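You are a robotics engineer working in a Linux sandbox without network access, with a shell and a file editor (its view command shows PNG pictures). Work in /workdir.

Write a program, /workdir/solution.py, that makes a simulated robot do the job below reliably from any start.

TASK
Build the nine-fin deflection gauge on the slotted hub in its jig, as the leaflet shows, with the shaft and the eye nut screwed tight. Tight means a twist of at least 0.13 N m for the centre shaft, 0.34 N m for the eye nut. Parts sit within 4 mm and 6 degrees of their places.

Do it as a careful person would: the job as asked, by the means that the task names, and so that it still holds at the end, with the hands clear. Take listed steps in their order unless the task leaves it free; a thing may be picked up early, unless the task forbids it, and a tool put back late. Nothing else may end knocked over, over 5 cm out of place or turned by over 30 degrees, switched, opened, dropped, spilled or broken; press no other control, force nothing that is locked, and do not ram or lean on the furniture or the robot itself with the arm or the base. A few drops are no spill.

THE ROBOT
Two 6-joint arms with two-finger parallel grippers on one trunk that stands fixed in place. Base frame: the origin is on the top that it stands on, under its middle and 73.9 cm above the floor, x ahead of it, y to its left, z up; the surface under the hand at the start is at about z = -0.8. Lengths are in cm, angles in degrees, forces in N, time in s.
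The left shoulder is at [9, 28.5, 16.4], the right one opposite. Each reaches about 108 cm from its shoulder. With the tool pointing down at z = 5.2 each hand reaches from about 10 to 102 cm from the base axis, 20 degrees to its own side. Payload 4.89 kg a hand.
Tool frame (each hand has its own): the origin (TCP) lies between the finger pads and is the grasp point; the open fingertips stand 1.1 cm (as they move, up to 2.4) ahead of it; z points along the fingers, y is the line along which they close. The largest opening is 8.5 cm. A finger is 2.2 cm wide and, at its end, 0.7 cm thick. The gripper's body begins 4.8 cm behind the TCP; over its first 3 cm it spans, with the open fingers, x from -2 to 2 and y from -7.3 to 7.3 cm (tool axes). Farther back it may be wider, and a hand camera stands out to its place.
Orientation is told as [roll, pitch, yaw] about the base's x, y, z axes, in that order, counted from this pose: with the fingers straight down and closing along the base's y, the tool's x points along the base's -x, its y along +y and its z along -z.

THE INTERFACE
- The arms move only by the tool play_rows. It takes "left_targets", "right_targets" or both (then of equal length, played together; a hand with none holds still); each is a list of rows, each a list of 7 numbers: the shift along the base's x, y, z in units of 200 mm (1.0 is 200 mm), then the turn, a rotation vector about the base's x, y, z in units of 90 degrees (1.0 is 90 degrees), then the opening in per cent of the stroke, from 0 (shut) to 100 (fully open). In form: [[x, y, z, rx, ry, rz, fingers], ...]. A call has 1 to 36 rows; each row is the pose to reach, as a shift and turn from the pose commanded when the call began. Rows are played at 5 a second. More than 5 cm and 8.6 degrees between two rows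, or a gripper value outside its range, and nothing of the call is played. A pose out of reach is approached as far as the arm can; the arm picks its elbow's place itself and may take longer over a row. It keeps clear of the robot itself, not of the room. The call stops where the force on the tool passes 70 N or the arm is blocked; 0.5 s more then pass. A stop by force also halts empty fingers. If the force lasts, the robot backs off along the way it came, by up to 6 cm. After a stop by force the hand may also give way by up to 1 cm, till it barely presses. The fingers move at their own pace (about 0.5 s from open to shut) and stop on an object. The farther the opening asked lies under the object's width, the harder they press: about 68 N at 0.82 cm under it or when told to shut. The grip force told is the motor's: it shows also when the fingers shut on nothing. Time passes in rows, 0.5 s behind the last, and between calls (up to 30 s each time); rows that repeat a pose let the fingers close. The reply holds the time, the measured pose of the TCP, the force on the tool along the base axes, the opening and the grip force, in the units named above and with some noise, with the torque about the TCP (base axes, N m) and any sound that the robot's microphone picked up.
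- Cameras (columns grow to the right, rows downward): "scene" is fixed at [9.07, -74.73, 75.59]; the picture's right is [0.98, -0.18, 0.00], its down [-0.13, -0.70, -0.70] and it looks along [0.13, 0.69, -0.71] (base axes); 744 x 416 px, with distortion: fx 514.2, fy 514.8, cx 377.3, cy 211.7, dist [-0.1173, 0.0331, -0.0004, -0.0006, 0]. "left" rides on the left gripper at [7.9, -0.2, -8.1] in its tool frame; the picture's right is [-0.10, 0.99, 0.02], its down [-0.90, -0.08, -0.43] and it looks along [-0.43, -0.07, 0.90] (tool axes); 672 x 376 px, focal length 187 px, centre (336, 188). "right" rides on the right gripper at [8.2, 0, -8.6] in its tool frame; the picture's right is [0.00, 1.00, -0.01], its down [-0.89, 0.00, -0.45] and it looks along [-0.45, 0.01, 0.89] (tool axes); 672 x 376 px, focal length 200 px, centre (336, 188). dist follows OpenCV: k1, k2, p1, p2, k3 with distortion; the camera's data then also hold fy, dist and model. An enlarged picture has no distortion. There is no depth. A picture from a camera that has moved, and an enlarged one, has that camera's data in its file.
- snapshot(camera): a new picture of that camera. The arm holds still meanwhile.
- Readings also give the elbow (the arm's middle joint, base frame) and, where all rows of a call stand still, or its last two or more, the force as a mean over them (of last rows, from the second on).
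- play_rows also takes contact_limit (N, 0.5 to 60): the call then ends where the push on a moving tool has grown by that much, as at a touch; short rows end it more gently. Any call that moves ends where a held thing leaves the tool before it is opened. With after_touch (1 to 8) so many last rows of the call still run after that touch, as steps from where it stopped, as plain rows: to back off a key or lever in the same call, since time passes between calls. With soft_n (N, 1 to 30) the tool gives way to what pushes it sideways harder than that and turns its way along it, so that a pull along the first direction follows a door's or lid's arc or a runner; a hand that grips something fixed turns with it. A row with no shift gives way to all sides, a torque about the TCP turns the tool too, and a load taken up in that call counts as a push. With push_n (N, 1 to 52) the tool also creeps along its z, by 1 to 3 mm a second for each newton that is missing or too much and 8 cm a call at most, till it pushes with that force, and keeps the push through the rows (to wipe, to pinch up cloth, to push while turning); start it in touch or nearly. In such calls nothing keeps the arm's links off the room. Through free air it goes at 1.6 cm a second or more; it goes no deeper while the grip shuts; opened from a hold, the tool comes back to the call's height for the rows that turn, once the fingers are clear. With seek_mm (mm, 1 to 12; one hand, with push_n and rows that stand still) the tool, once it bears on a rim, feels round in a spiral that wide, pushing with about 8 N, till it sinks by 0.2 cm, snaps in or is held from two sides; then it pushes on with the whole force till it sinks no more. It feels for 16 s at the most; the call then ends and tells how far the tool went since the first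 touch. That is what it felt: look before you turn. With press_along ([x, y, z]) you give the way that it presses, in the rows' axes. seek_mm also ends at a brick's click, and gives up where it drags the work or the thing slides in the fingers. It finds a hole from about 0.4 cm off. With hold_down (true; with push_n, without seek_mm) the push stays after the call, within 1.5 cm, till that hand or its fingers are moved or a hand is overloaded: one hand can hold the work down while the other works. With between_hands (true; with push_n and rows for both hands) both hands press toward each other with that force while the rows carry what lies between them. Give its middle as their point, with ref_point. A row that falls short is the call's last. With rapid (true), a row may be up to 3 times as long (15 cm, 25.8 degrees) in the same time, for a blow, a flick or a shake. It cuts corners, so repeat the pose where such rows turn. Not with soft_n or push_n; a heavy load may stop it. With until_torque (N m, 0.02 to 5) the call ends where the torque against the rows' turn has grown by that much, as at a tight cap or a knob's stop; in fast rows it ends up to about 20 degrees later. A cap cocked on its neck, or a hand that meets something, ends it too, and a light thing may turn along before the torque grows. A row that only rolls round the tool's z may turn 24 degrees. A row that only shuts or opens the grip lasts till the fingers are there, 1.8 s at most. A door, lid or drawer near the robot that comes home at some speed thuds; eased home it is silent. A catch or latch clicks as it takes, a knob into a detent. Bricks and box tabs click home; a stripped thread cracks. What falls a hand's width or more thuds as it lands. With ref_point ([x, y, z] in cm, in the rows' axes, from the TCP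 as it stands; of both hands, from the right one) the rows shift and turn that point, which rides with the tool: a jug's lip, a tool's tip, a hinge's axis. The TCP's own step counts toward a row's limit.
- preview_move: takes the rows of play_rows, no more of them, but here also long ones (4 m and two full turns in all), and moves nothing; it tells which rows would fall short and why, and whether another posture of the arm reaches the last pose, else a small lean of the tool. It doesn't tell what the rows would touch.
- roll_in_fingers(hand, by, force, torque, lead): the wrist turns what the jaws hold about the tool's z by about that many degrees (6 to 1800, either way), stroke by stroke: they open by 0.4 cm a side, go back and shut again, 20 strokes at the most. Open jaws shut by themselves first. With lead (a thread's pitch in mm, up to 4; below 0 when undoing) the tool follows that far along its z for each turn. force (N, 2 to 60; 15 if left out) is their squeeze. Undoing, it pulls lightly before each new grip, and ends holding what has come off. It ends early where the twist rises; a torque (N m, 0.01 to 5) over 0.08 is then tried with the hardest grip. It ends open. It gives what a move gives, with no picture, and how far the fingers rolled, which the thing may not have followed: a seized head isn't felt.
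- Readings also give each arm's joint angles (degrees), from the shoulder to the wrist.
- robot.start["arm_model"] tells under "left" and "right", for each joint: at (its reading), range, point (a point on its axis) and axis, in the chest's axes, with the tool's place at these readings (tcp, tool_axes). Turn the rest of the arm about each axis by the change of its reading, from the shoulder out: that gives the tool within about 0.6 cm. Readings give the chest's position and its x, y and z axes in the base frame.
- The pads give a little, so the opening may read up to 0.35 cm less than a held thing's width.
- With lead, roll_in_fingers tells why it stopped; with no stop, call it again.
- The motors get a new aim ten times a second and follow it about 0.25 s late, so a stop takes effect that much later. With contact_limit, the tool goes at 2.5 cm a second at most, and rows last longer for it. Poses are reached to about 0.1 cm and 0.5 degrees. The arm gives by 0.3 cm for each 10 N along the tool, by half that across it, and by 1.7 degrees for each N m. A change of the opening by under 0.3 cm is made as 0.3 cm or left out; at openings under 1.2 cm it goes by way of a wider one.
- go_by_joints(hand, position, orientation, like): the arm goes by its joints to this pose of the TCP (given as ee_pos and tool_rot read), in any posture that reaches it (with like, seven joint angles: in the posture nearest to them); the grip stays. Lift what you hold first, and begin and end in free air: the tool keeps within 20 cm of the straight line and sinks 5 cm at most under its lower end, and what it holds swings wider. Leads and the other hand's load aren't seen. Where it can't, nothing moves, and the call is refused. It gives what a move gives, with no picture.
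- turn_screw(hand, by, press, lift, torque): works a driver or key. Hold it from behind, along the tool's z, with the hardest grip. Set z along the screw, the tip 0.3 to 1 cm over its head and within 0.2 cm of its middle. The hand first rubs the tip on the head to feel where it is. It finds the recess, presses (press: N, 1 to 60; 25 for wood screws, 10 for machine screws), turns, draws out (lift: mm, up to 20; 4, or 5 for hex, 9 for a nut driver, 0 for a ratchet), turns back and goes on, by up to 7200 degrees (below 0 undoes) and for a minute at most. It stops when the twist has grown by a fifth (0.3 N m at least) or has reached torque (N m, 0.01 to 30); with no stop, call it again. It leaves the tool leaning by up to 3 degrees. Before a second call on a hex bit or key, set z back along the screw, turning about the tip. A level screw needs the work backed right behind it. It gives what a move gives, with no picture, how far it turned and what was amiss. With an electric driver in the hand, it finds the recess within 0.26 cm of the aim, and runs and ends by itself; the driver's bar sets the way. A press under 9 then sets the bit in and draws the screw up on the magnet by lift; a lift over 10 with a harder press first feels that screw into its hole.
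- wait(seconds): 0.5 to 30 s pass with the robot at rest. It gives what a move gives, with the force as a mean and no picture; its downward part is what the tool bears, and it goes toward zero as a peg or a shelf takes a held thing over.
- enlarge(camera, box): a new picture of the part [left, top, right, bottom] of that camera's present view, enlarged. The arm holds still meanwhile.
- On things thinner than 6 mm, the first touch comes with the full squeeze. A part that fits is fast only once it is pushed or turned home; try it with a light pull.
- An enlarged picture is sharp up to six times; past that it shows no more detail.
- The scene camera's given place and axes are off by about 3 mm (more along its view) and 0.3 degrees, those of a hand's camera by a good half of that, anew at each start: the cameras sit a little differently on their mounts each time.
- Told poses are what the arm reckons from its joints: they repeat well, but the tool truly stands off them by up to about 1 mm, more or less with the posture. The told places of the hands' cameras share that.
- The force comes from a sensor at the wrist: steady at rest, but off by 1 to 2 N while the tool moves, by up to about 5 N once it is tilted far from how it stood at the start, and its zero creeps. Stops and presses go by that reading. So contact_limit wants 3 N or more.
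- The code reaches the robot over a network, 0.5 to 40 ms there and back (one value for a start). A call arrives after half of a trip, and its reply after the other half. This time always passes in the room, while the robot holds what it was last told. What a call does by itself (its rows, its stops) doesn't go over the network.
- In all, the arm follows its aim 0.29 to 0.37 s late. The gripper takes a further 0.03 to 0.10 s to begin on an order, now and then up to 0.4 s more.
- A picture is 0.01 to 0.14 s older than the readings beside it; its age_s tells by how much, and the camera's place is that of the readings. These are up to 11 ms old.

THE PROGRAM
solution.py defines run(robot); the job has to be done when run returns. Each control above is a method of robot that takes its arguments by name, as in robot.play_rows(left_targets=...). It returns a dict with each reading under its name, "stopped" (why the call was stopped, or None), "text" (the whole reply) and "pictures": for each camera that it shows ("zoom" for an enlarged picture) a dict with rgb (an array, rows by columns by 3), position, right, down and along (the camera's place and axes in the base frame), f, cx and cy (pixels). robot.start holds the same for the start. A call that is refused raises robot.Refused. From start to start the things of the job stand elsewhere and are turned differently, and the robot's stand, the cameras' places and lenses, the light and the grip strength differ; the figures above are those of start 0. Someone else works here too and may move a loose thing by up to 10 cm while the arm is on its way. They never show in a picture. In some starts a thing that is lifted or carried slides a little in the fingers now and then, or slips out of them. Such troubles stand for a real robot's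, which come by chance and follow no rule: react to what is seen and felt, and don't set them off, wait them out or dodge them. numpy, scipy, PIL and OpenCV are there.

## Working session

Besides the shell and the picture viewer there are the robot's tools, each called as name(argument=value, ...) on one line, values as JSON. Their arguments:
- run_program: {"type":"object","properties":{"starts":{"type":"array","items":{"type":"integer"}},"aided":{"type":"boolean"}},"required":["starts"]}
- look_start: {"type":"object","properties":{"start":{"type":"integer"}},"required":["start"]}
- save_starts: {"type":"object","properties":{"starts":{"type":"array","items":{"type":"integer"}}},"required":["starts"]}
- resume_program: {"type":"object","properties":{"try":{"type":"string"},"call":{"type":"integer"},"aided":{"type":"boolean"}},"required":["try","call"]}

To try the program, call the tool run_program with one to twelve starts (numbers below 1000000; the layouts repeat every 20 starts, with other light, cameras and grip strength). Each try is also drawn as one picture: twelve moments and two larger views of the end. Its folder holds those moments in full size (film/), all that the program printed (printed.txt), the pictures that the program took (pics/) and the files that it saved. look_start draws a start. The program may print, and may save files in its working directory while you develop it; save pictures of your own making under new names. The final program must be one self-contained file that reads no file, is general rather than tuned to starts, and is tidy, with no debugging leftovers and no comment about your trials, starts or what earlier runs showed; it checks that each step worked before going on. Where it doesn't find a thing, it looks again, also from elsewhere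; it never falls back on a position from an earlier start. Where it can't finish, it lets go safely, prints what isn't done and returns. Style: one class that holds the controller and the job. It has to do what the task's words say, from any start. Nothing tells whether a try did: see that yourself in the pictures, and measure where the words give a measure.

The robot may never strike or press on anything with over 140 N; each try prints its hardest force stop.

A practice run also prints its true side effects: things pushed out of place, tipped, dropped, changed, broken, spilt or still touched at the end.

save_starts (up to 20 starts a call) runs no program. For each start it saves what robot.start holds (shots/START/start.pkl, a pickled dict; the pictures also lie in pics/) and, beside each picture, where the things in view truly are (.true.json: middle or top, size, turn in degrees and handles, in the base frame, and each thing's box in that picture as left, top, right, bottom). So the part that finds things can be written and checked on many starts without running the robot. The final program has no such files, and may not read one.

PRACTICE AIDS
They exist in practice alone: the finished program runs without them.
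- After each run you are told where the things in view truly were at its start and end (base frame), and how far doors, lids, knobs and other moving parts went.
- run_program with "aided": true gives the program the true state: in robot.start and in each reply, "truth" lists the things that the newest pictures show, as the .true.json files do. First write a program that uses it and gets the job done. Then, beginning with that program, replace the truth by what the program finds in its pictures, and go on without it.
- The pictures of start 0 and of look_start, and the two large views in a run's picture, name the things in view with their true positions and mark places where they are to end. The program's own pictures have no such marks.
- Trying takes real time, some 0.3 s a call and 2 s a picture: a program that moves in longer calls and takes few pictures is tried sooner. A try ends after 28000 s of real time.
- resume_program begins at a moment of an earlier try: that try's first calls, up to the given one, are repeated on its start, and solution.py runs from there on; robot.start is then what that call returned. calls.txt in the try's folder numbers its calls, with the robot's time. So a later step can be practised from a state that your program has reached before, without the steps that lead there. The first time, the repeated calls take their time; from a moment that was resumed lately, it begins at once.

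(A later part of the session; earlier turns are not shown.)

View /workdir/tmp/a.png

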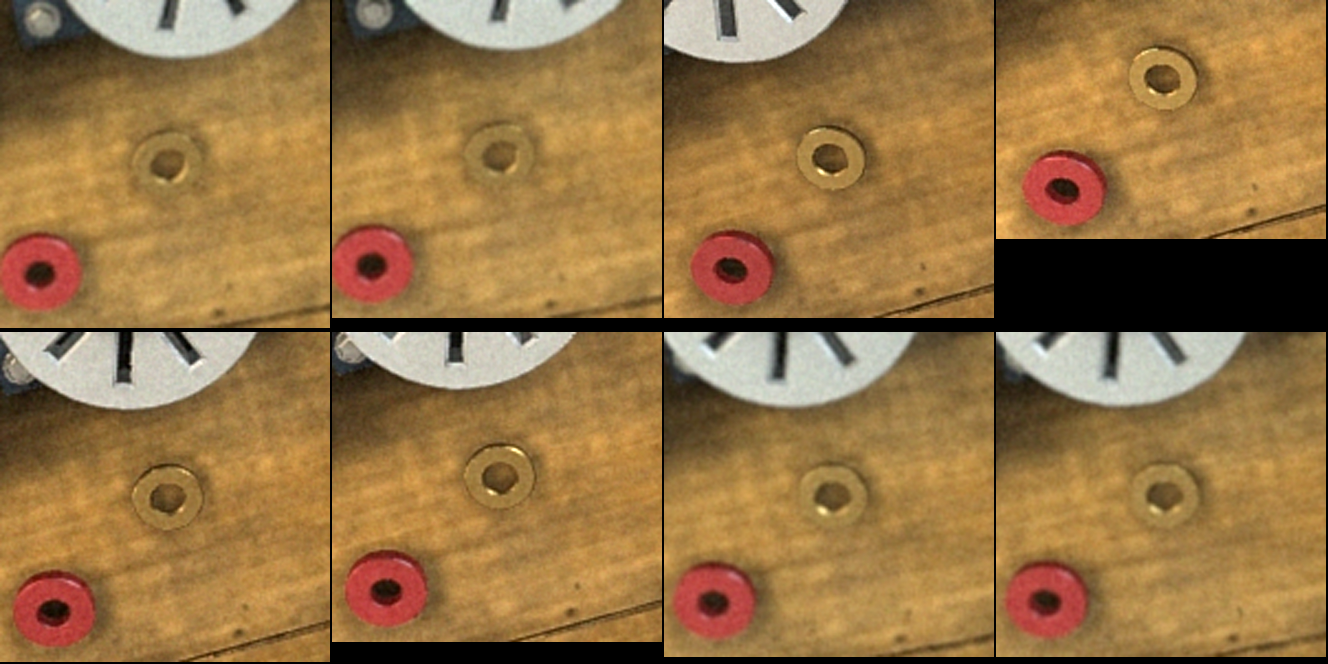

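```bash
cd /workdir && wc -l dev/p*.py && cat dev/p1.py dev/p2.py
```

```text
  217 dev/p1.py
  363 dev/p2.py
  204 dev/p3.py
  271 dev/p4.py
  743 dev/p5.py
 1798 total
"""Builds the nine-fin deflection gauge: shaft, nine fins, nose cap, washer, collar, eye nut.

Lengths are in cm and angles in degrees.  A thing is a drawing of a part together with a place,
a turn and a size; it is found by laying the drawing's edges over the hand cameras' pictures.
"""
from contextlib import suppress
from functools import partial
from itertools import groupby, pairwise, permutations, product
from types import SimpleNamespace as Record

import cv2
import numpy as np
from scipy import ndimage
from scipy.spatial.transform import Rotation

cv2.setNumThreads(1)

# ---------------------------------------------------------------- geometry

AXES = np.eye(3)
AHEAD, LEFT, UP = AXES
LEVEL = np.array([1., 1., 0.])


def norm(v):
    return np.linalg.norm(v, axis=-1)


def unit(v):
    return v / (norm(v)[..., None] + 1e-12)


def wrap(angle):
    return (angle + 180) % 360 - 180


def heading(angle):
    a = np.radians(angle)
    return np.stack([np.cos(a), np.sin(a), 0 * a], -1)


def bearing(v):
    return np.degrees(np.arctan2(v[..., 1], v[..., 0]))


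def turn(axis, angle=1.):
    return Rotation.from_rotvec(np.multiply.outer(angle, axis), degrees=True).as_matrix()


def turn_of(R):
    return Rotation.from_matrix(R).as_rotvec(degrees=True)


def frame(z, x):
    """The axes with this z whose x lies nearest to the given one."""
    z = unit(z)
    x = unit(x - z * (x @ z))
    return np.stack([x, np.cross(z, x), z], 1)


def lattice(reach, step):
    """Level shifts that fill a disc."""
    line = np.arange(-round(reach / step), round(reach / step) + 1) * step
    return np.array([(x, y, 0.) for x in line for y in line if np.hypot(x, y) <= reach + 1e-6])


# ---------------------------------------------------------------- drawings of the parts

GRAIN = 0.02
SPACING = 0.2


def strung(a, b):
    """Evenly spaced points between two corners."""
    count = max(1, round(norm(b - a) / SPACING))
    return a + np.outer((np.arange(count) + .5) / count, b - a)


def solid(profile, thickness=None, smooth=False, R=AXES, p=(0, 0, 0)):
    """An anticlockwise x-z profile, revolved about z or, given a thickness, drawn out along y.

    creases holds (point, tangent, normal, normal) and skin (point, normal, half facet) rows.
    """
    corners = np.array([(x, 0., z) for x, z in profile])
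    following = np.roll(corners, -1, 0)
    normals = unit(np.cross(LEFT, following - corners))
    creases, skin = [], []
    for a, b, normal, before in zip(corners, following, normals, np.roll(normals, 1, 0)):
        if thickness:
            half = LEFT * thickness / 2
            creases += [(q, LEFT, normal, before) for q in strung(a - half, a + half)]
            creases += [(q + s * half, unit(b - a), normal, s * LEFT) for q in strung(a, b) for s in (1, -1)]
            continue
        count = max(round(2 * np.pi * max(a[0], .5) / SPACING), 1)
        if smooth:
            skin += [(Z @ (a + b) / 2, Z @ normal, Z @ unit(b - a) * np.tan(np.pi / len(corners)))
                     for Z in turn(UP, np.arange(count) * 360 / count)]
            continue
        if a[0] > 0:
            creases += [(Z @ a, Z @ LEFT, Z @ normal, Z @ before) for Z in turn(UP, np.arange(count) * 360 / count)]
        if abs(normal[0]) > .9 and min(a[0], b[0]) > 0 and normal[0] > 0:
            skin += [(Z @ q, Z @ normal, Z @ LEFT * np.tan(np.pi / 45))
                     for Z in turn(UP, np.arange(45) * 8.) for q in strung(a, b)]
    low = corners[:, ::2].min(0) - 2 * GRAIN - (0 if thickness else .2, 0)
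    drawn = corners[:, ::2] - np.outer((corners[:, 0] == 0) & (not thickness), (.2, 0))
    cells = np.round((drawn - low) / GRAIN).astype(np.int32)
    filled = cv2.fillPoly(np.zeros(cells.max(0)[::-1] + 3, np.uint8), [cells], 1)
    creases, skin = np.reshape(creases, (-1, 4, 3)) @ R.T, np.reshape(skin, (-1, 3, 3)) @ R.T
    creases[:, 0] += p
    skin[:, 0] += p
    return Record(creases=creases, skin=skin, filled=cv2.erode(filled, None, iterations=2), low=low,
                  thickness=thickness, R=R, p=np.array(p, float))


def within(body, points):
    q = (points - body.p) @ body.R
    across = q[..., 0] if body.thickness else np.hypot(q[..., 0], q[..., 1])
    rows, columns = body.filled.shape
    row = np.clip((q[..., 2] - body.low[1]) / GRAIN + .5, 0, rows - 1).astype(int)
    column = np.clip((across - body.low[0]) / GRAIN + .5, 0, columns - 1).astype(int)
    inside = body.filled[row, column] > 0
    return inside & (abs(q[..., 1]) < body.thickness / 2 - GRAIN) if body.thickness else inside


def drawing(*bodies, marks=()):
    creases = np.concatenate([b.creases for b in bodies] + [np.reshape(marks, (-1, 4, 3))])
    skin = np.concatenate([b.skin for b in bodies])
    points = np.concatenate([creases[:, 0], skin[:, 0]])
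    return Record(bodies=bodies, creases=creases, skin=skin,
                  box=np.array(list(product(*zip(points.min(0), points.max(0))))))


def slot_marks():
    """The rims and the throats of the hub's nine chamfered slots."""
    marks = []
    for Z, (grow, z) in product(turn(UP, np.arange(9) * 40.), ((0, -.15), (.15, 0))):
        corners = np.array([(x, y * (.3 + grow), z) for x, y in
                            ((2.1, -1), (4.42 + grow, -1), (4.42 + grow, 1), (2.1, 1), (2.1, -1))])
        for a, b in list(zip(corners, corners[1:]))[:3 if grow else 4]:
            marks += [(Z @ q, Z @ unit(b - a), UP, UP) for q in strung(a, b)]
    return marks


def ring(bore, radius, height):
    return drawing(solid([(bore, 0), (radius, 0), (radius, height), (bore, height)]))


def plate(length, width, height, posts):
    """A slab with round posts on it, each given by its place, its radius and its top."""
    return drawing(solid([(-length / 2, 0), (length / 2, 0), (length / 2, height), (-length / 2, height)], thickness=width),
                   *[solid([(0, height), (r, height), (r, top), (0, top)], p=(x, y, 0)) for x, y, r, top in posts])


HUB_HEIGHT, STUD_HEIGHT = 6.27, 2.17
BOARD_HEIGHT, RACK_FLOOR, RACK_HEIGHT = 1.15, .75, 2.6
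SHAFT_HEIGHT, FIN_HEIGHT, TAB_HEIGHT, FIN_WIDTH = 16.8, 14.26, 1.81, 5.15
EYE_HEIGHT, EYE_RADIUS = 3.57, 1.8
FIN_END = [(0, 0), (2.25, 0), (2.25, TAB_HEIGHT), (3.4, TAB_HEIGHT), (FIN_WIDTH, 3.87)]
FIN_PROFILE = FIN_END + [(x, FIN_HEIGHT - z) for x, z in FIN_END[::-1]]
DRAWINGS = {
    'hub': drawing(solid([(0, -2), (5.58, -2), (5.58, -.13), (5.45, 0), (1.58, 0), (1.58, .65), (.5, .65),
                          (.5, STUD_HEIGHT), (0, STUD_HEIGHT)]), marks=slot_marks()),
    'shaft': drawing(solid([(0, 0), (1.275, 0), (1.275, 11.6), (.745, 11.6), (.745, 15.23), (.49, 15.4),
                            (.45, SHAFT_HEIGHT), (0, SHAFT_HEIGHT)])),
    'fin': drawing(solid(FIN_PROFILE, thickness=.53)),
    'cap': drawing(solid([(.78, 0), (5.58, 0), (5.58, 1.85), (4.95, 2.4), (1.6, 2.4), (1.6, 4.1), (.78, 4.1)])),
    'washer': ring(.78, 1.72, .5),
    'collar': ring(.78, 2.05, .9),
    'nut': drawing(solid([(.5, 0), (1.37, 0), (1.37, 1.4), (.5, 1.4)]),
                   solid([(EYE_RADIUS + .485 * c, .485 * s) for c, s, _ in heading(np.arange(36) * 10.)],
                         smooth=True, R=turn(AHEAD, 90.), p=(0, 0, EYE_HEIGHT))),
    'jig': plate(10.4, 14.8, .97, [(x, y, .75, 1.1) for x in (-4.2, 4.2) for y in (-6.3, 6.3)]),
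    'board': plate(24.6, 6.85, BOARD_HEIGHT, [(side * x, 0, r, 2.1) for side in (1, -1) for x, r in ((2.95, .6), (9.2, .4))]),
}


def thing(kind, p, R, size):
    return Record(kind=kind, p=np.array(p, float), R=R, size=np.array(size, float))


def moved(part, shift=0., R=AXES):
    return thing(part.kind, part.p + shift, R @ part.R, part.size)


def at(part, points):
    """Where points of the drawing lie in the room."""
    return part.p + (np.asarray(points) * part.size) @ part.R.T


def local(part, points):
    return (points - part.p) @ part.R / part.size


RAY = np.r_[.08, .16, .3:4:.2, 4:18:.4]


def hidden(points, eye, part):
    """Which of these points the part hides from the eye."""
    start = local(part, points)
    probes = start[:, None] + RAY[:, None] * unit(local(part, eye) - start)[:, None]
    return np.any([within(body, probes).any(1) for body in DRAWINGS[part.kind].bodies], 0)


def outline(part, eye):
    """Points and tangents of the part's edges as seen from the eye."""
    creases, skin = DRAWINGS[part.kind].creases, DRAWINGS[part.kind].skin
    origin = local(part, eye)
    creases = creases[np.einsum('nkj,nj->nk', creases[:, 2:], unit(origin - creases[:, 0])).max(1) > .04]
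    sight = unit(origin - skin[:, 0])
    grazed = abs((skin[:, 1] * sight).sum(1)) < abs((skin[:, 2] * sight).sum(1))
    points = np.concatenate([creases[:, 0], skin[grazed, 0]])
    tangents = np.concatenate([creases[:, 1], np.cross(skin[grazed, 1], skin[grazed, 2])])
    sunk = np.r_[(creases[:, 2] == creases[:, 3]).all(1), np.zeros(grazed.sum())]
    seen = ~hidden(at(part, points + .15 * np.outer(sunk, UP)), eye, part)
    return at(part, points[seen]), unit((tangents[seen] * part.size) @ part.R.T)


# ---------------------------------------------------------------- pictures

def view_of(picture, hand, tool):
    told = np.stack([picture['right'], picture['down'], picture['along']], 1)
    eye = np.array(picture['position'], float)
    return Record(rgb=picture['rgb'], f=picture['f'], centre=np.array([picture['cx'], picture['cy']]) - .5,
                  told_eye=eye, told_axes=told, eye=eye, axes=told, hand=hand, tool=tool, blind=np.zeros((0, 4)))


def remount(view, error):
    """Corrects the camera's told place by a shift and a turn in the tool's axes and a shift of the arm."""
    view.eye = view.told_eye + view.tool @ error[:3] + error[6:]
    view.axes = turn(view.tool @ error[3:6]) @ view.told_axes


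def project(view, points):
    q = ((points - view.eye) @ view.axes).astype(np.float32)
    return q[..., :2] * np.float32(view.f) / np.maximum(q[..., 2:], 1e-3) + view.centre.astype(np.float32)


def shown(view, pixels, margin=2):
    height, width = view.rgb.shape[:2]
    x, y = pixels[..., 0], pixels[..., 1]
    return (x > margin) & (y > margin) & (x < width - 1 - margin) & (y < height - 1 - margin)


def sample(image, pixels):
    flat = pixels.reshape(len(pixels), -1, 2)
    return cv2.remap(image, flat, None, cv2.INTER_LINEAR).reshape(pixels.shape[:-1] + image.shape[2:])


def blur(image, sigma):
    return cv2.GaussianBlur(image, (0, 0), sigma)


def tones(rgb):
    """The colours, mixed and scaled so that the wood's grain and the noise make steps of about one."""
    image = blur(np.sqrt(rgb.astype(np.float32) + 8), .7)
    steps = np.concatenate([(image[1::3, ::3] - image[:-1:3, ::3]).reshape(-1, 3),
                            (image[::3, 1::3] - image[::3, :-1:3]).reshape(-1, 3)])
    calm = steps[norm(steps) <= np.percentile(norm(steps), 80)]
    spread, mix = np.linalg.eigh(calm.T @ calm / len(calm))
    return cv2.transform(image, (mix / np.sqrt(spread + .02 * spread.max() + 1e-6)).T)


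def edge_field(tone):
    """For each pixel twice the direction across its edge, as a vector that is 1 long on a clear edge."""
    dx, dy = (cv2.Sobel(tone, cv2.CV_32F, *order, scale=1 / 8) for order in ((1, 0), (0, 1)))
    xx, yy, xy = (cv2.transform(a, np.ones((1, 3))) for a in (dx * dx, dy * dy, dx * dy))
    return np.dstack([xx - yy, 2 * xy]) / (xx + yy + 12)[..., None]


def cut(views, part, margin):
    """The pieces of these views that show the part, made ready for measuring."""
    pieces = []
    for view in views:
        corners = at(part, DRAWINGS[part.kind].box)
        depth = (corners - view.eye) @ view.axes[:, 2]
        pixels, pixel = project(view, corners), depth.mean() / view.f
        if depth.min() < 2:
            continue
        low = np.maximum(pixels.min(0) - (margin + 2) / pixel, 0).astype(int)
        high = np.minimum(pixels.max(0) + (margin + 2) / pixel, view.rgb.shape[1::-1]).astype(int)
        if (high - low).min() > 16 and shown(view, pixels).sum() >= 2:
            piece = Record(**vars(view))
            piece.rgb, piece.centre, piece.pixel = view.rgb[low[1]:high[1], low[0]:high[0]], view.centre - low, pixel
            piece.tone = tones(piece.rgb)
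            piece.field = edge_field(piece.tone)
            pieces.append(piece)
    return pieces


def seen_edges(part, view, others=()):
    """Points on the part's edges that the view can show, their tangents and the ways across them."""
    points, tangents = outline(part, view.eye)
    sight = unit(points - view.eye)
    across = np.cross(tangents, sight)
    keep = shown(view, project(view, points)) & (norm(across) > (np.arange(len(points)) * .618) % 1 * .8 + .05)
    balls = view.blind[:, :3] - view.eye
    along = sight @ balls.T
    keep &= ~((norm(balls) ** 2 - along ** 2 < view.blind[:, 3] ** 2) & (along > 0)
              & (along < norm(points - view.eye)[:, None])).any(1)
    for other in others:
        keep[keep] = ~hidden(points[keep], view.eye, other)
    return points[keep], tangents[keep], unit(across[keep])


def likeness(part, pieces, shifts=np.zeros((1, 3)), others=(), step=0.):
    """For each shift of the part, the share of its edges that the pictures show."""
    total, count = np.zeros(len(shifts)), 20
    for view in pieces:
        points, tangents, _ = seen_edges(part, view, others)
        if len(points):
            dx, dy = unit(project(view, points + .1 * tangents) - project(view, points)).T
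            field = blur(view.field, max(.5 * step / view.pixel, .3))
            found = sample(field, project(view, points + shifts[:, None]))
            total -= found[..., 0] @ (dx * dx - dy * dy) + found[..., 1] @ (2 * dx * dy)
            count += len(points)
    return total / count


def search(guesses, pieces, shifts, step, others=()):
    """The guess and shift that the pictures bear out best."""
    scores = np.array([likeness(guess, pieces, shifts, others, step) for guess in guesses])
    which, where = np.unravel_index(scores.argmax(), scores.shape)
    return moved(guesses[which], shifts[where])


def edge_offsets(view, points, tangents, across, reach):
    """How far across each point the picture's edge lies, and how clear it is."""
    step = max(reach / 6, .7 * view.pixel)
    offsets = np.arange(-7.5, 8) * step
    probes = (points[:, None, None] + offsets[:, None, None] * across[:, None, None]
              + np.array([-.07, 0, .07])[:, None] * tangents[:, None, None])
    rise = norm(np.diff(sample(view.tone, project(view, probes)).mean(2), axis=1))
    middle = np.arange(-6, 7) * step
    before, here, after = rise[:, :-2], rise[:, 1:-1], rise[:, 2:]
    clear = here ** 2 / (here ** 2 + 12 * step / view.pixel) * (here >= before) * (here > after)
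    best = (clear * np.sqrt(np.sqrt(here)) * np.exp(-(middle / max(reach, 2 * view.pixel)) ** 2 * 2)).argmax(1)
    pick = np.arange(len(points)), best
    fine = .5 * (after - before)[pick] / np.maximum((2 * here - before - after)[pick], 1e-6)
    return middle[best] + np.clip(fine, -.5, .5) * step, clear[pick]


def fit(part, pieces, slack, reach=.4, others=(), axes=AXES):
    """Lays the part's edges on those in the pictures.

    slack tells how far it may shift along and turn about the axes, and grow in width and height.
    """
    slack, gone = np.r_[slack, np.zeros(8 - len(slack))], np.zeros(8)
    for reach in np.r_[np.geomspace(reach, .08, 5), .08]:
        middle = at(part, DRAWINGS[part.kind].box.mean(0))
        rows, offsets, weights, widths = [], [], [], []
        for view in pieces:
            points, tangents, across = seen_edges(part, view, others)
            if len(points):
                offset, clear = edge_offsets(view, points, tangents, across, reach)
                growth = (points - part.p) @ part.R * (across @ part.R)
                rows.append(np.c_[across @ axes, np.radians(np.cross(points - middle, across) @ axes),
                                  growth[:, :2].sum(1), growth[:, 2]] * slack)
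                offsets.append(offset)
                weights.append(clear / (.05 ** 2 + (3 * view.pixel) ** 2))
                widths.append(np.full(len(points), max(reach / 2, view.pixel)))
        if not rows:
            break
        rows, offsets, weights, widths = map(np.concatenate, (rows, offsets, weights, widths))
        step = np.zeros(8)
        for _ in range(4):
            weighted = rows.T * weights / (1 + ((offsets - rows @ step) / widths) ** 2) ** 2
            step = np.linalg.solve(weighted @ rows + np.eye(8), weighted @ offsets - gone)
        gone += step
        step *= slack
        R = turn(axes @ step[3:6])
        part = thing(part.kind, middle + axes @ step[:3] + R @ (part.p - middle), R @ part.R,
                     part.size * (1 + step[[6, 6, 7]]))
    return part


def mounting_error(sightings):
    """The camera's mounting error under which the (view, place) sightings of one thing agree.

    The thing's true place and its size against the assumed one are given along with it.
    """
    slack = np.r_[np.repeat([.2, .15, .15, 10], 3), .1]
    mean = np.mean([place for _, place in sightings], 0)
    rows, gaps = [], []
    for view, place in sightings:
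        ray = place - view.eye
        swing = np.radians(np.cross(AXES, ray).T)
        weight = (AXES - .85 * np.outer(unit(ray), unit(ray))) / .02
        rows.append(weight @ np.c_[view.tool, swing @ view.tool, swing, -AXES, ray] * slack)
        gaps.append(weight @ (mean - place))
    rows, gaps = np.concatenate(rows), np.concatenate(gaps)
    solved = np.linalg.solve(rows.T @ rows + np.eye(len(slack)), rows.T @ gaps) * slack
    return solved[:6], mean + solved[9:12], 1 + solved[12]


def calibration(views, hub, error):
    """The camera's error and the hub, bettered until these all-round views of the hub agree."""
    for reach, rises in ((1.5, (-2, -1, 0, 1, 2)), (.3, (0,))):
        pieces, guesses = cut(views, hub, reach), [moved(hub, z * UP) for z in rises]
        alone = [fit(search(guesses, [piece], lattice(reach, .15), .15), [piece], [1, 1, 1, 0, 0, 5], .3) for piece in pieces]
        sightings = [(piece, seen.p) for piece, seen in zip(pieces, alone) if likeness(seen, [piece])[0] > .5]
        if len(sightings) < 5:
            raise RuntimeError("that isn't the hub")
        step, place, scale = mounting_error(sightings)
        error, hub = error + np.r_[step, 0, 0, 0], thing('hub', place, hub.R, hub.size * (scale, scale, 1))
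        for view in pieces + views:
            remount(view, error)
    return error, fit(hub, pieces[:4], [1, 1, 1, 0, 0, 5, .05])


# ---------------------------------------------------------------- searching the whole bench

CORNER, EXTENT = np.array([-20., -72., 0.]), np.array([104, 140, 50])
FINE = 8


def unblocked(view):
    """The pixels that the robot itself doesn't cover."""
    mask = np.zeros(view.rgb.shape[:2], np.uint8)
    mask[2:-2, 2:-2] = 1
    rim = heading(np.arange(12) * 30.)
    for ball in view.blind:
        sight = ball[:3] - view.eye
        if sight @ view.axes[:, 2] > ball[3] + .3:
            pixels = project(view, ball[:3] + 1.1 * ball[3] * rim @ frame(sight, view.axes[:, 0]).T)
            cv2.fillConvexPoly(mask, np.clip(pixels, -9999, 9999).astype(np.int32), 0)
    return mask


def from_above(view, image, corner, cells, scale=FINE):
    """The image redrawn on the level plane through the corner; columns run along x, rows along y."""
    lens = np.array([[view.f, 0, view.centre[0]], [0, view.f, view.centre[1]], [0, 0, 1]])
    plane = lens @ view.axes.T @ np.c_[AHEAD / scale, LEFT / scale, corner - view.eye]
    return cv2.warpPerspective(image, plane, tuple(map(int, cells)), flags=cv2.INTER_LINEAR | cv2.WARP_INVERSE_MAP)


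def footprint(view, z):
    """The part of the bench's plan that the view shows at this height: its corner, size and slices."""
    height, width = view.rgb.shape[:2]
    rays = np.c_[(np.array(list(product((0, width), (0, height)))) - view.centre) / view.f, np.ones(4)] @ view.axes.T
    spots = (view.eye + rays * (z - view.eye[2]) / np.minimum(rays[:, 2:], -.2) - CORNER)[:, :2] * FINE
    low = np.clip(spots.min(0), 0, EXTENT[:2] * FINE - 8).astype(int)
    high = np.clip(spots.max(0), low + 8, EXTENT[:2] * FINE).astype(int)
    return np.r_[CORNER[:2] + low / FINE, z], high - low, np.s_[low[1]:high[1], low[0]:high[0]]


def plan_fields(views, heights):
    """For each height, the edges that the views agree on."""
    total = np.zeros((len(heights), *EXTENT[1::-1] * FINE, 3), np.float32)
    for view in views:
        tone, mask = tones(view.rgb), view.unblocked
        for layer, z in zip(total, heights):
            corner, cells, place = footprint(view, z)
            valid = cv2.erode(from_above(view, mask, corner, cells), None, iterations=2)
            layer[place] += np.dstack([edge_field(from_above(view, tone, corner, cells)) * valid[..., None], valid])
    return total[..., :2] / (total[..., 2:] + 1)


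def peaks(score, count, apart):
    """The cells of the highest summits of a map, as (row, column)."""
    top = np.argwhere((score == cv2.dilate(score, np.ones((2 * apart + 1,) * 2))) & (score > 0))
    return top[np.argsort(-score[tuple(top.T)])[:count]]


def candidates(views, guesses, heights, count):
    """The places where the edges that a guess has at these heights show best."""
    fields, best, which = plan_fields(views, heights), 0, 0
    for index, guess in enumerate(guesses):
        points, tangents = outline(guess, guess.p + (1, 1, 300))
        cells = np.round((points - guess.p)[:, 1::-1] * FINE).astype(int)
        half, twice, score, used = abs(cells).max() + 2, heading(2 * bearing(tangents)), 0, 0
        for field, z in zip(fields, heights):
            near = (abs(points[:, 2] - z) < .6) & (abs(tangents[:, 2]) < .5)
            used += near.sum()
            for channel in (0, 1):
                kernel = np.zeros((2 * half + 1,) * 2, np.float32)
                np.add.at(kernel, tuple((cells[near] + half).T), -twice[near, channel])
                score = score + cv2.filter2D(field[..., channel], -1, blur(kernel, .6), borderType=cv2.BORDER_CONSTANT)
        which, best = np.where(score / used > best, index, which), np.maximum(best, score / used)
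    return [moved(guesses[which[row, column]], (CORNER + (column / FINE, row / FINE, 0)) * LEVEL)
            for row, column in peaks(best, count, FINE)]


def hub_candidates(views):
    """Places with a nine-fold pattern of dark slots, the clearest first."""
    x, y = np.meshgrid(*[np.arange(-4 * FINE, 4 * FINE + 1) / FINE] * 2)
    band = (abs(np.hypot(x, y) - 3.1) < .8).astype(np.float32)
    wave = band / band.sum() * np.exp(9j * np.arctan2(y, x))
    found = []
    for view in views:
        corner, cells, _ = footprint(view, HUB_HEIGHT - .5)
        dark = -np.log(from_above(view, cv2.cvtColor(view.rgb, cv2.COLOR_RGB2GRAY), corner, cells) + np.float32(15))
        swing = cv2.filter2D(dark, -1, wave.real) + 1j * cv2.filter2D(dark, -1, wave.imag)
        mean, square = (cv2.filter2D(a, -1, band / band.sum()) for a in (dark, dark * dark))
        score = abs(swing) / np.sqrt(abs(square - mean * mean) + .01)
        for row, column in peaks(score, 1, FINE):
            found.append((score[row, column], thing('hub', corner + (column / FINE, row / FINE, 0),
                                                    turn(UP, np.angle(swing[row, column], deg=True) / 9), (.95, .95, 1))))
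    return [hub for _, hub in sorted(found, key=lambda pair: -pair[0])]


def bench_height(views, middle, span):
    """The height at which the views show the same grain of the wood round this point."""
    greys = [np.log(cv2.cvtColor(view.rgb, cv2.COLOR_RGB2GRAY) + np.float32(15)) for view in views]
    grains = [np.tanh((blur(grey, 1) - blur(grey, 5)) * 30) * view.unblocked for grey, view in zip(greys, views)]
    heights, scores = middle[2] + np.arange(-span, span, .05), []
    for z in heights:
        plans = np.array([from_above(view, grain, np.r_[middle[:2] - 16, z], (320, 320), 10)
                          for view, grain in zip(views, grains)])
        scores.append((plans.sum(0) ** 2 - (plans ** 2).sum(0)).sum())
    return heights[np.argmax(scores)]


# ---------------------------------------------------------------- searching for a fin that has fallen

def metal_edges(view):
    """The view with its straight lines, and with those edges that border on something less brown than the bench."""
    red, _, blue = cv2.split(np.log(blur(view.rgb.astype(np.float32), .8) + 3))
    grey = cv2.morphologyEx(np.uint8(red - blue < np.median(red - blue) - .2), cv2.MORPH_OPEN, np.ones((5, 5)))
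    field = edge_field(tones(view.rgb)) * (cv2.dilate(grey, None, iterations=4) * view.unblocked)[..., None]
    lines = cv2.createLineSegmentDetector().detect(np.uint8(blue * 45))[0]
    lines = np.reshape([] if lines is None else lines, (-1, 2, 2))
    lines = lines[norm(lines[:, 1] - lines[:, 0]) > 28]
    return Record(**vars(view), field=blur(field, 1.5), faces=blur(grey * (1 - norm(field)), 1.5),
                  rays=np.dstack([(lines - view.centre) / view.f, np.ones(lines.shape[:2])]) @ view.axes.T)


def edge_support(views, starts, ends, count):
    """How well the views show straight edges between these points, each tried at so many places."""
    total, seen, shares = 0, 1, (np.arange(count, dtype=np.float32)[:, None] + .5) / count
    for view in views:
        a, b = project(view, starts), project(view, ends)
        pixels, along = a[..., None, :] + shares * (b - a)[..., None, :], unit(b - a)
        found, dx, dy = sample(view.field, pixels).mean(-2), along[..., 0], along[..., 1]
        total = total - found[..., 0] * (dx * dx - dy * dy) - found[..., 1] * 2 * dx * dy
        seen = seen + shown(view, pixels).mean(-1)
    return total / seen


def face_support(views, points):
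    """How well the views show plain metal at these rows of points."""
    pixels = [project(view, points) for view in views]
    return (sum(sample(view.faces, spots).mean(-1) for view, spots in zip(views, pixels))
            / (1 + sum(shown(view, spots).mean(-1) for view, spots in zip(views, pixels))))


def straight_edges(views, bench, known):
    """The ends of the clearest straight edges in the room that belong to no known thing."""
    edges, best = [], []
    for one, two in permutations(views, 2):
        normals = np.cross(two.rays[:, 0], two.rays[:, 1])
        depths = (normals @ (two.eye - one.eye))[:, None, None] / np.einsum('mj,nkj->mnk', normals, one.rays)
        ends = (one.eye + one.rays * depths[..., None]).reshape(-1, 2, 3)
        height, length = ends[..., 2] - bench, norm(ends[:, 1] - ends[:, 0])
        edges.append(ends[((height > -.2) & (height < 22)).all(1) & (length > 3.5) & (length < 17.5)])
    edges = np.concatenate(edges)
    edges = edges[thing_gaps(np.c_[edges.mean(1), np.zeros(len(edges))], known) > .15][:30000]
    scores = edge_support(views, edges[:, 0], edges[:, 1], 10) if len(edges) else np.zeros(1)
    while len(best) < 300 and scores.max() > .2:
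        a, b = edges[scores.argmax()]
        best.append((a, b))
        scores[(norm(np.cross(edges - a, unit(b - a))).max(1) < .8) & (norm(edges.mean(1) - (a + b) / 2) < 8)] = 0
    return best


def fallen_fins(views, size, bench, known):
    """Guesses at fins in any attitude, the best first: each is swung round an edge that may be a long side of it."""
    views, guesses = [metal_edges(view) for view in views], []
    rim = np.array([(x, 0, z) for x, z in FIN_PROFILE]) * size
    for a, b in straight_edges(views, bench, known):
        R, anchors = frame(b - a, UP + .01) @ turn(UP, np.arange(0., 360, 6)), []
        for x, _, z in rim[[0, len(FIN_END) - 1]]:
            play = max(rim[-1, 2] - 2 * z - norm(b - a), 0) / 2 + .4
            anchors += [(x, 0, rim[-1, 2] / 2 + slide) for slide in np.arange(-play, play, .3)]
        p = (a + b) / 2 - np.array(anchors) @ R.mT
        corners = p[:, :, None] + (rim @ R.mT)[:, None]
        scores = (edge_support(views, corners, np.roll(corners, -1, 2), 3).mean(2) * (corners[..., 2].min(2) > bench - .5)
                  * np.sqrt(face_support(views, .7 * corners + .3 * corners.mean(2, keepdims=True))))
        swing, anchor = np.unravel_index(scores.argmax(), scores.shape)
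        guesses.append((scores.max(), thing('fin', p[swing, anchor], R[swing], size)))
    return [fin for _, fin in sorted(guesses, key=lambda pair: -pair[0])]
```

```bash
cd /workdir && cat dev/p4.py
```

```text
# ---------------------------------------------------------------- how the parts rest and are held

# name, seat on the hub, depth of the fit, likeness beyond doubt
PARTS = {kind: Record(name=name, seat=np.array(seat), depth=depth, plain=plain) for kind, name, seat, depth, plain in (
    ('shaft', 'centre shaft', (0, 0, 1.3), .85, .4),
    ('fin', 'fin', (2.16, 0, -TAB_HEIGHT), TAB_HEIGHT, .4),
    ('cap', 'nose cap', (0, 0, 10.83), 6.7, .4),
    ('washer', 'brass washer', (0, 0, 14.92), 2.6, .58),
    ('collar', 'red collar', (0, 0, 15.42), 2.1, .58),
    ('nut', 'eye nut', (0, 0, 16.92), .75, .55))}
ORDER = ['shaft'] + 9 * ['fin'] + ['cap', 'washer', 'collar', 'nut']
THREADED = ('shaft', 'nut')
ALL_ROUND = 5

# a point to grip at, how far the fingertips go past it, and how wide the part is there
STANDING = {'shaft': ((0, 0, 11.6), -.35, 1.49), 'fin': ((2.37, 0, FIN_HEIGHT), 3.65, .53), 'cap': ((0, 0, 2.4), -.12, 3.2),
            'washer': ((0, 0, 0), 0, 3.44), 'collar': ((0, 0, 0), -.05, 4.1), 'nut': ((0, 0, EYE_HEIGHT), 1.15, .97)}
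LYING = {'shaft': [((0, 0, z), .8, 2.55) for z in (5.5, 8, 2.5)],
         'fin': [((FIN_WIDTH / 2, 0, z), .3, FIN_WIDTH) for z in (7.13, 5, 9.26)] + [((1.12, 0, .2), .3, 2.25)],
         'nut': [((0, 0, EYE_HEIGHT), .8, 4.57)]}


def middle_of(part):
    return at(part, DRAWINGS[part.kind].box.mean(0))


def radius_of(part):
    return norm(np.ptp(DRAWINGS[part.kind].box, axis=0) * part.size) / 2


def top_of(part):
    return at(part, DRAWINGS[part.kind].box)[:, 2].max()


def lies(part):
    return part.kind in LYING and part.R[2, 2] < .8


def upright(part):
    return part.R[2, 2] > .997


def flat(part):
    return np.ptp(at(part, DRAWINGS[part.kind].box)[:, 2]) < 1.3


def beyond_doubt(part):
    """The likeness above which a sighting of this part is no chance."""
    return PARTS[part.kind].plain + lies(part) * {'fin': .28, 'shaft': .12}.get(part.kind, 0)


def end_for_end(fin):
    return thing('fin', at(fin, FIN_HEIGHT * UP), fin.R * (1, -1, -1), fin.size)


def leanings(part, most):
    """The part and, as a fin has play in a slot, that fin leaning to either side."""
    leans = np.arange(-most, most + .1, .75) if part.kind == 'fin' and not lies(part) else [0.]
    return [moved(part, R=turn(part.R[:, 0], lean)) for lean in leans]


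def attitudes(kind, size, bench):
    """Sets of guesses at how the part rests, the likeliest first, each with the heights of its clearest edges."""
    wide, _, tall = size

    def standing(foot, edges, step=360):
        z = bench + foot * tall
        return [thing(kind, z * UP, R, size) for R in turn(UP, np.arange(0., 360, step))], z + np.array(edges) * tall

    def lying(height, rise, edge, step):
        axes = heading(np.arange(0., 360, step)) + np.tan(np.radians(rise)) * UP
        return [thing(kind, (bench + height) * UP, frame(z, np.cross(UP, z)), size) for z in axes], [bench + edge]

    if kind == 'fin':
        return [standing(RACK_FLOOR, (FIN_HEIGHT - TAB_HEIGHT, FIN_HEIGHT), 7.5), lying(.27 * wide, 0, .4, 4)]
    if kind == 'shaft':
        return [standing(foot, (11.6, 15.3, SHAFT_HEIGHT)) for foot in (BOARD_HEIGHT, 0)] + [lying(1.28 * wide, 0, 1.2, 4)]
    if kind == 'nut':
        return [lying(1.35 * wide, -11.5, .8, 15), lying(1.25 * wide + BOARD_HEIGHT * tall, -25, 1.1, 15),
                lying(1.37 * wide, 5, 1.5, 15)] + [standing(foot, (1.4, EYE_HEIGHT + EYE_RADIUS), 15) for foot in (0, BOARD_HEIGHT)]
    edges = {'cap': (1.85, 4.1), 'washer': (.4,), 'collar': (.7,)}[kind]
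    return [standing(foot, edges) for foot in (0, BOARD_HEIGHT, RACK_HEIGHT, HUB_HEIGHT + 13.15)]


def nearest_pieces(views, part, margin, count=8):
    middle = middle_of(part)
    showing = [view for view in views if shown(view, project(view, middle), -60)]
    return cut(sorted(showing, key=lambda view: norm(view.eye - middle))[:count], part, margin)


def neighbours(part, others):
    return [other for other in others if norm(middle_of(other) - middle_of(part)) < 16]


def overlaps(part, others):
    """Whether the part would share its room with one of the others, or be a ring that hovers over a ring."""
    core = at(part, EYE_HEIGHT * UP) if part.kind == 'nut' else middle_of(part)
    return any(norm((other.p - part.p) * (1, 1, .4)) < 2 if {part.kind, other.kind} <= {'washer', 'collar'} else
               thing_gaps(np.r_[core, 0], [other]) < (part.kind == 'fin' and (upright(part) or other.kind == 'fin'))
               for other in others)


def seen_on(seat, views, others):
    """The part as the views show it on or just over this seat, perhaps leaning, and its likeness there."""
    pieces, others = cut(views, seat, .5), neighbours(seat, others)
    guesses = [moved(seat, z * UP) for z in np.arange(-.4, 2.1, .2)] + leanings(seat, 3)
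    seen = fit(search(guesses, pieces, lattice(.16, .08), .08, others), pieces, [.1, .1, .3, 1, 1, 3], .2, others)
    return seen, likeness(seen, pieces, others=others)[0]


def sightings(views, kind, size, bench, known, seats):
    """Batches of parts that the views may show, each with its likeness as a share of one beyond doubt."""
    def refined(guesses, slack, reach, others=(), plain=None):
        for guess in [guess for guess in guesses if not overlaps(guess, known)][:24]:
            pieces, near = nearest_pieces(views, guess, .5), neighbours(guess, others)
            part = fit(guess, pieces, slack, reach, near)
            if not overlaps(part, known):
                share = likeness(part, pieces, others=near)[0] / (plain or beyond_doubt(part))
                yield end_for_end(part) if kind == 'fin' and part.R[2, 2] < 0 else part, share

    if kind == 'fin' and len(views) == ALL_ROUND:
        in_slots = [seen_on(seat, views, known) for seat in seats if not overlaps(seat, known)]
        yield [*((fin, score / .5) for fin, score in in_slots),
               *refined(fallen_fins(views, size, bench, known), [.5, .5, .5, 6, 6, 6], .5, known, .68)]
    for guesses, heights in attitudes(kind, size, bench):
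        yield refined(candidates(views, guesses, heights, 6 + 2 * ORDER.count(kind)), [.5, .5, .2, 0, 0, 5 * (kind in LYING)], .3)


def likeliest(batches, count, phantoms, least):
    """Up to so many of the sighted parts whose share is above the least; false sightings count against a place."""
    scored, found = [], []
    for batch in batches:
        scored += [(share - .15 * sum(overlaps(part, [old]) for old in phantoms if old.kind == part.kind), part)
                   for part, share in batch]
        found, sure = [], 0
        for score, part in sorted(scored, key=lambda pair: -pair[0]):
            if score > least and len(found) < count and not overlaps(part, found):
                found.append(part)
                sure += score > 1
        if sure == count:
            break
    return found


def stature(views, fins, bench):
    """The parts' size in height, by the fins that stand in their racks."""
    fins = [moved(fin, (bench + RACK_FLOOR * fin.size[2] - fin.p[2]) * UP) for fin in fins]
    return np.median([fit(fin, nearest_pieces(views, fin, .5), [.3, .3, 0, 0, 0, 3, 0, .04]).size[2] for fin in fins])


def find_fixtures(views, hub, bench):
    """The jig's foot, and the parts board if the views show it."""
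    guesses = [thing('jig', hub.p * LEVEL + bench * UP, R @ hub.R, hub.size) for R in turn(UP, np.arange(9) * 40.)]
    jig = search(guesses, nearest_pieces(views, guesses[0], 3), lattice(.2, .2), .3, [hub])
    guesses = [thing('board', bench * UP, R, hub.size) for R in turn(UP, np.arange(0., 180, 2))]
    fixtures, best = [jig], .4
    for guess in candidates(views, guesses, [bench + BOARD_HEIGHT * hub.size[2]], 12):
        if all(norm((guess.p - shoulder) * LEVEL) > 12 for shoulder in SHOULDER.values()):
            pieces, along = nearest_pieces(views, guess, 3), np.outer(np.arange(-3, 3, .15), guess.R[:, 0])
            board = fit(search([guess], pieces, along, .15), pieces, [.5, .5, 0, 0, 0, 2])
            if (score := likeness(board, pieces)[0]) > best:
                fixtures, best = [jig, board], score
    return fixtures


def measure(part, views, others, reach):
    """The part where these close views show it, and its likeness there."""
    pieces = cut(views, part, reach)
    others = neighbours(part, others)
    spin = 5 * (lies(part) or part.kind in ('fin', 'nut'))
    guesses = [moved(guess, middle_of(part) - middle_of(guess)) for guess in leanings(part, 4.5)]
    start = search(guesses, pieces, lattice(reach, .12), .12, others)
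    free = fit(start, pieces, [.5, .5, .3, 4, 4, spin], .35, others)
    score = likeness(free, pieces, others=others)[0]
    if free.R[2, 2] > .99:
        plumb = thing(part.kind, part.p, frame(UP, part.R[:, 0]), part.size)
        plumb = fit(moved(plumb, middle_of(free) - middle_of(plumb)), pieces, [.5, .5, .3, 0, 0, spin], .25, others)
        if (plumb_score := likeness(plumb, pieces, others=others)[0]) > score - .04:
            return plumb, plumb_score
    return free, score


def sighted(part, views, axes, slack):
    """A held part as these views show it, given how far it may be off along these axes."""
    pieces = cut(views, part, .4)
    seen = fit(search([part], pieces, lattice(.3, .1) @ axes.T, .1), pieces, slack, .3, axes=axes)
    return seen if likeness(seen, pieces)[0] > .3 else part


def holding(part, spot, R, back, floor=-99.):
    """The grasp of this spot by a tool that comes from the back, its fingertips staying above the floor."""
    point, depth, width = at(part, spot[0]), spot[1], spot[2] * part.size[0]
    lean = R[:, 0] @ back
    tips = point + np.clip(4 * lean, -.7, .7) * R[:, 0] + (.4 * abs(lean) - depth) * back
    raised = max(floor + 1.1 * abs(R[2, 0]) + (width / 2 + .7) * abs(R[2, 1]) - tips[2], 0)
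    tips = tips + raised * back
    rise = ((at(part, DRAWINGS[part.kind].box) - tips) @ back).max() + 1.1 * abs(lean) + 2.5
    p = tips - fingertip(width) * R[:, 2]
    return Record(part=part, p=p, R=R, back=back, hover=p + rise * back, width=width, opening=width + 1.7,
                  shallow=max(raised - .7 * abs(lean) - .17, 0))


def holds(part):
    """Where the part can be taken: the part, the spot and its rank, the side to come from and the camera's side."""
    if not lies(part):
        yield part, STANDING[part.kind], 0, part.R[:, 2], part.R[:, 0]
    elif part.kind == 'fin':
        for fin in (part, end_for_end(part)):
            edge, face, _ = (fin.R * np.sign(fin.R[2])).T
            if edge[2] > .4:
                for rank, z in enumerate((7.13, 5)):
                    yield fin, ((FIN_WIDTH * (fin.R[2, 0] > 0), 0, z), 1.6, .53), rank, edge, -fin.R[:, 2]
            rolls = (0, min(edge[2], .25))[:1 + int(edge[2] > .05)] if face[2] > .4 else ()
            for (rank, (point, depth, width)), roll in product(enumerate(LYING['fin']), rolls):
                yield fin, (point, depth + roll * width / 2, width), rank + 4 * roll, unit(face + roll * edge), -fin.R[:, 2]
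    else:
        across = part.R[:, 0] if part.kind == 'nut' and abs(part.R[2, 0]) > .1 else unit(np.cross(UP, part.R[:, 2]))
        yield from ((part, spot, rank, unit(UP - across * across[2]), -part.R[:, 2]) for rank, spot in enumerate(LYING[part.kind]))


def grasps(part, bench):
    """The ways to take the part from where it rests, each with its own awkwardness.

    A lying part is taken so that its top stays free for the other hand.
    """
    tilts, yaws = (0, 10, 20, 30), {0: 0, 180: .3} if part.kind in ('fin', 'nut') else dict.fromkeys(range(0, 360, 10), 0)
    if lies(part):
        tilts, yaws = {'nut': ((0, 10, 20, 30, 42), {0: 0, 15: .2, -15: .2, 30: .7, -30: .7, 180: 2, 152: 2.7, -152: 2.7}),
                       'shaft': ((0, 10, 20, 35, 50), {0: 0, 180: 2}), 'fin': ((0, 20, 35, 50), {0: 0, 180: .3})}[part.kind]
    ways = []
    for (taken, spot, rank, back, ahead), yaw, tilt in product(holds(part), yaws, tilts + tuple(-tilt for tilt in tilts[1:])):
        way = holding(taken, spot, turn(back, yaw) @ frame(-back, ahead) @ turn(LEFT, tilt), back, bench)
        way.cost = .3 * rank + yaws[yaw] + abs(tilt) / 40 + (tilt / max(tilts)) ** 2
        over_top = max(-way.R[:, 2] @ taken.R[:, 2], 0) * lies(part)
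        if over_top < (.1 if part.kind == 'fin' else .4):
            way.cost += 6 * over_top + 15 * way.shallow * (part.kind == 'fin')
            way.opening -= .7 * (lies(part) and part.kind != 'nut')
            ways.append(way)
    return ways


def difference(way, other):
    """How unlike two grasps are; from about 1 on they have little in common."""
    return np.hypot(norm(turn_of(way.R @ other.R.T)) / 25, norm(way.p - other.p) / 3)


def free_spot(load):
    """Where a second hand takes a part that is held lying: by its top, away from the nearer finger."""
    point, depth, width = STANDING[load.kind]
    return point + .7 * load.R[0, 0] * np.sign(load.R[0, 2]) * AHEAD * (load.kind == 'nut'), depth, width


def in_tool(part, p, R):
    return thing(part.kind, (part.p - p) @ R, R.T @ part.R, part.size)


def carrying(load, goal):
    """The tool's pose that brings its load to the goal."""
    R = goal.R @ load.R.T
    return goal.p - R @ load.p, R


def load_balls(load, sag):
    """Balls in the tool's axes that fill the load, also where it would be after sliding this far."""
    rows = {'fin': [(x, 0, z, 1) for x, end, count in ((1, .8, 6), (4.2, 3.3, 4)) for z in np.linspace(end, FIN_HEIGHT - end, count)],
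            'shaft': [(0, 0, z, 1.4) for z in range(1, 16, 2)], 'nut': [(0, 0, 1, 1.6), (0, 0, EYE_HEIGHT, 2.3)],
            'cap': [(*(4.3 * heading(a) + 1.2 * UP), 1.4) for a in np.arange(12) * 30.]}.get(load.kind, [(0, 0, 1, 2)])
    balls = np.c_[at(load, np.array(rows)[:, :3]), np.array(rows)[:, 3]]
    return np.r_[balls, balls + (0, 0, sag, 0)]
```

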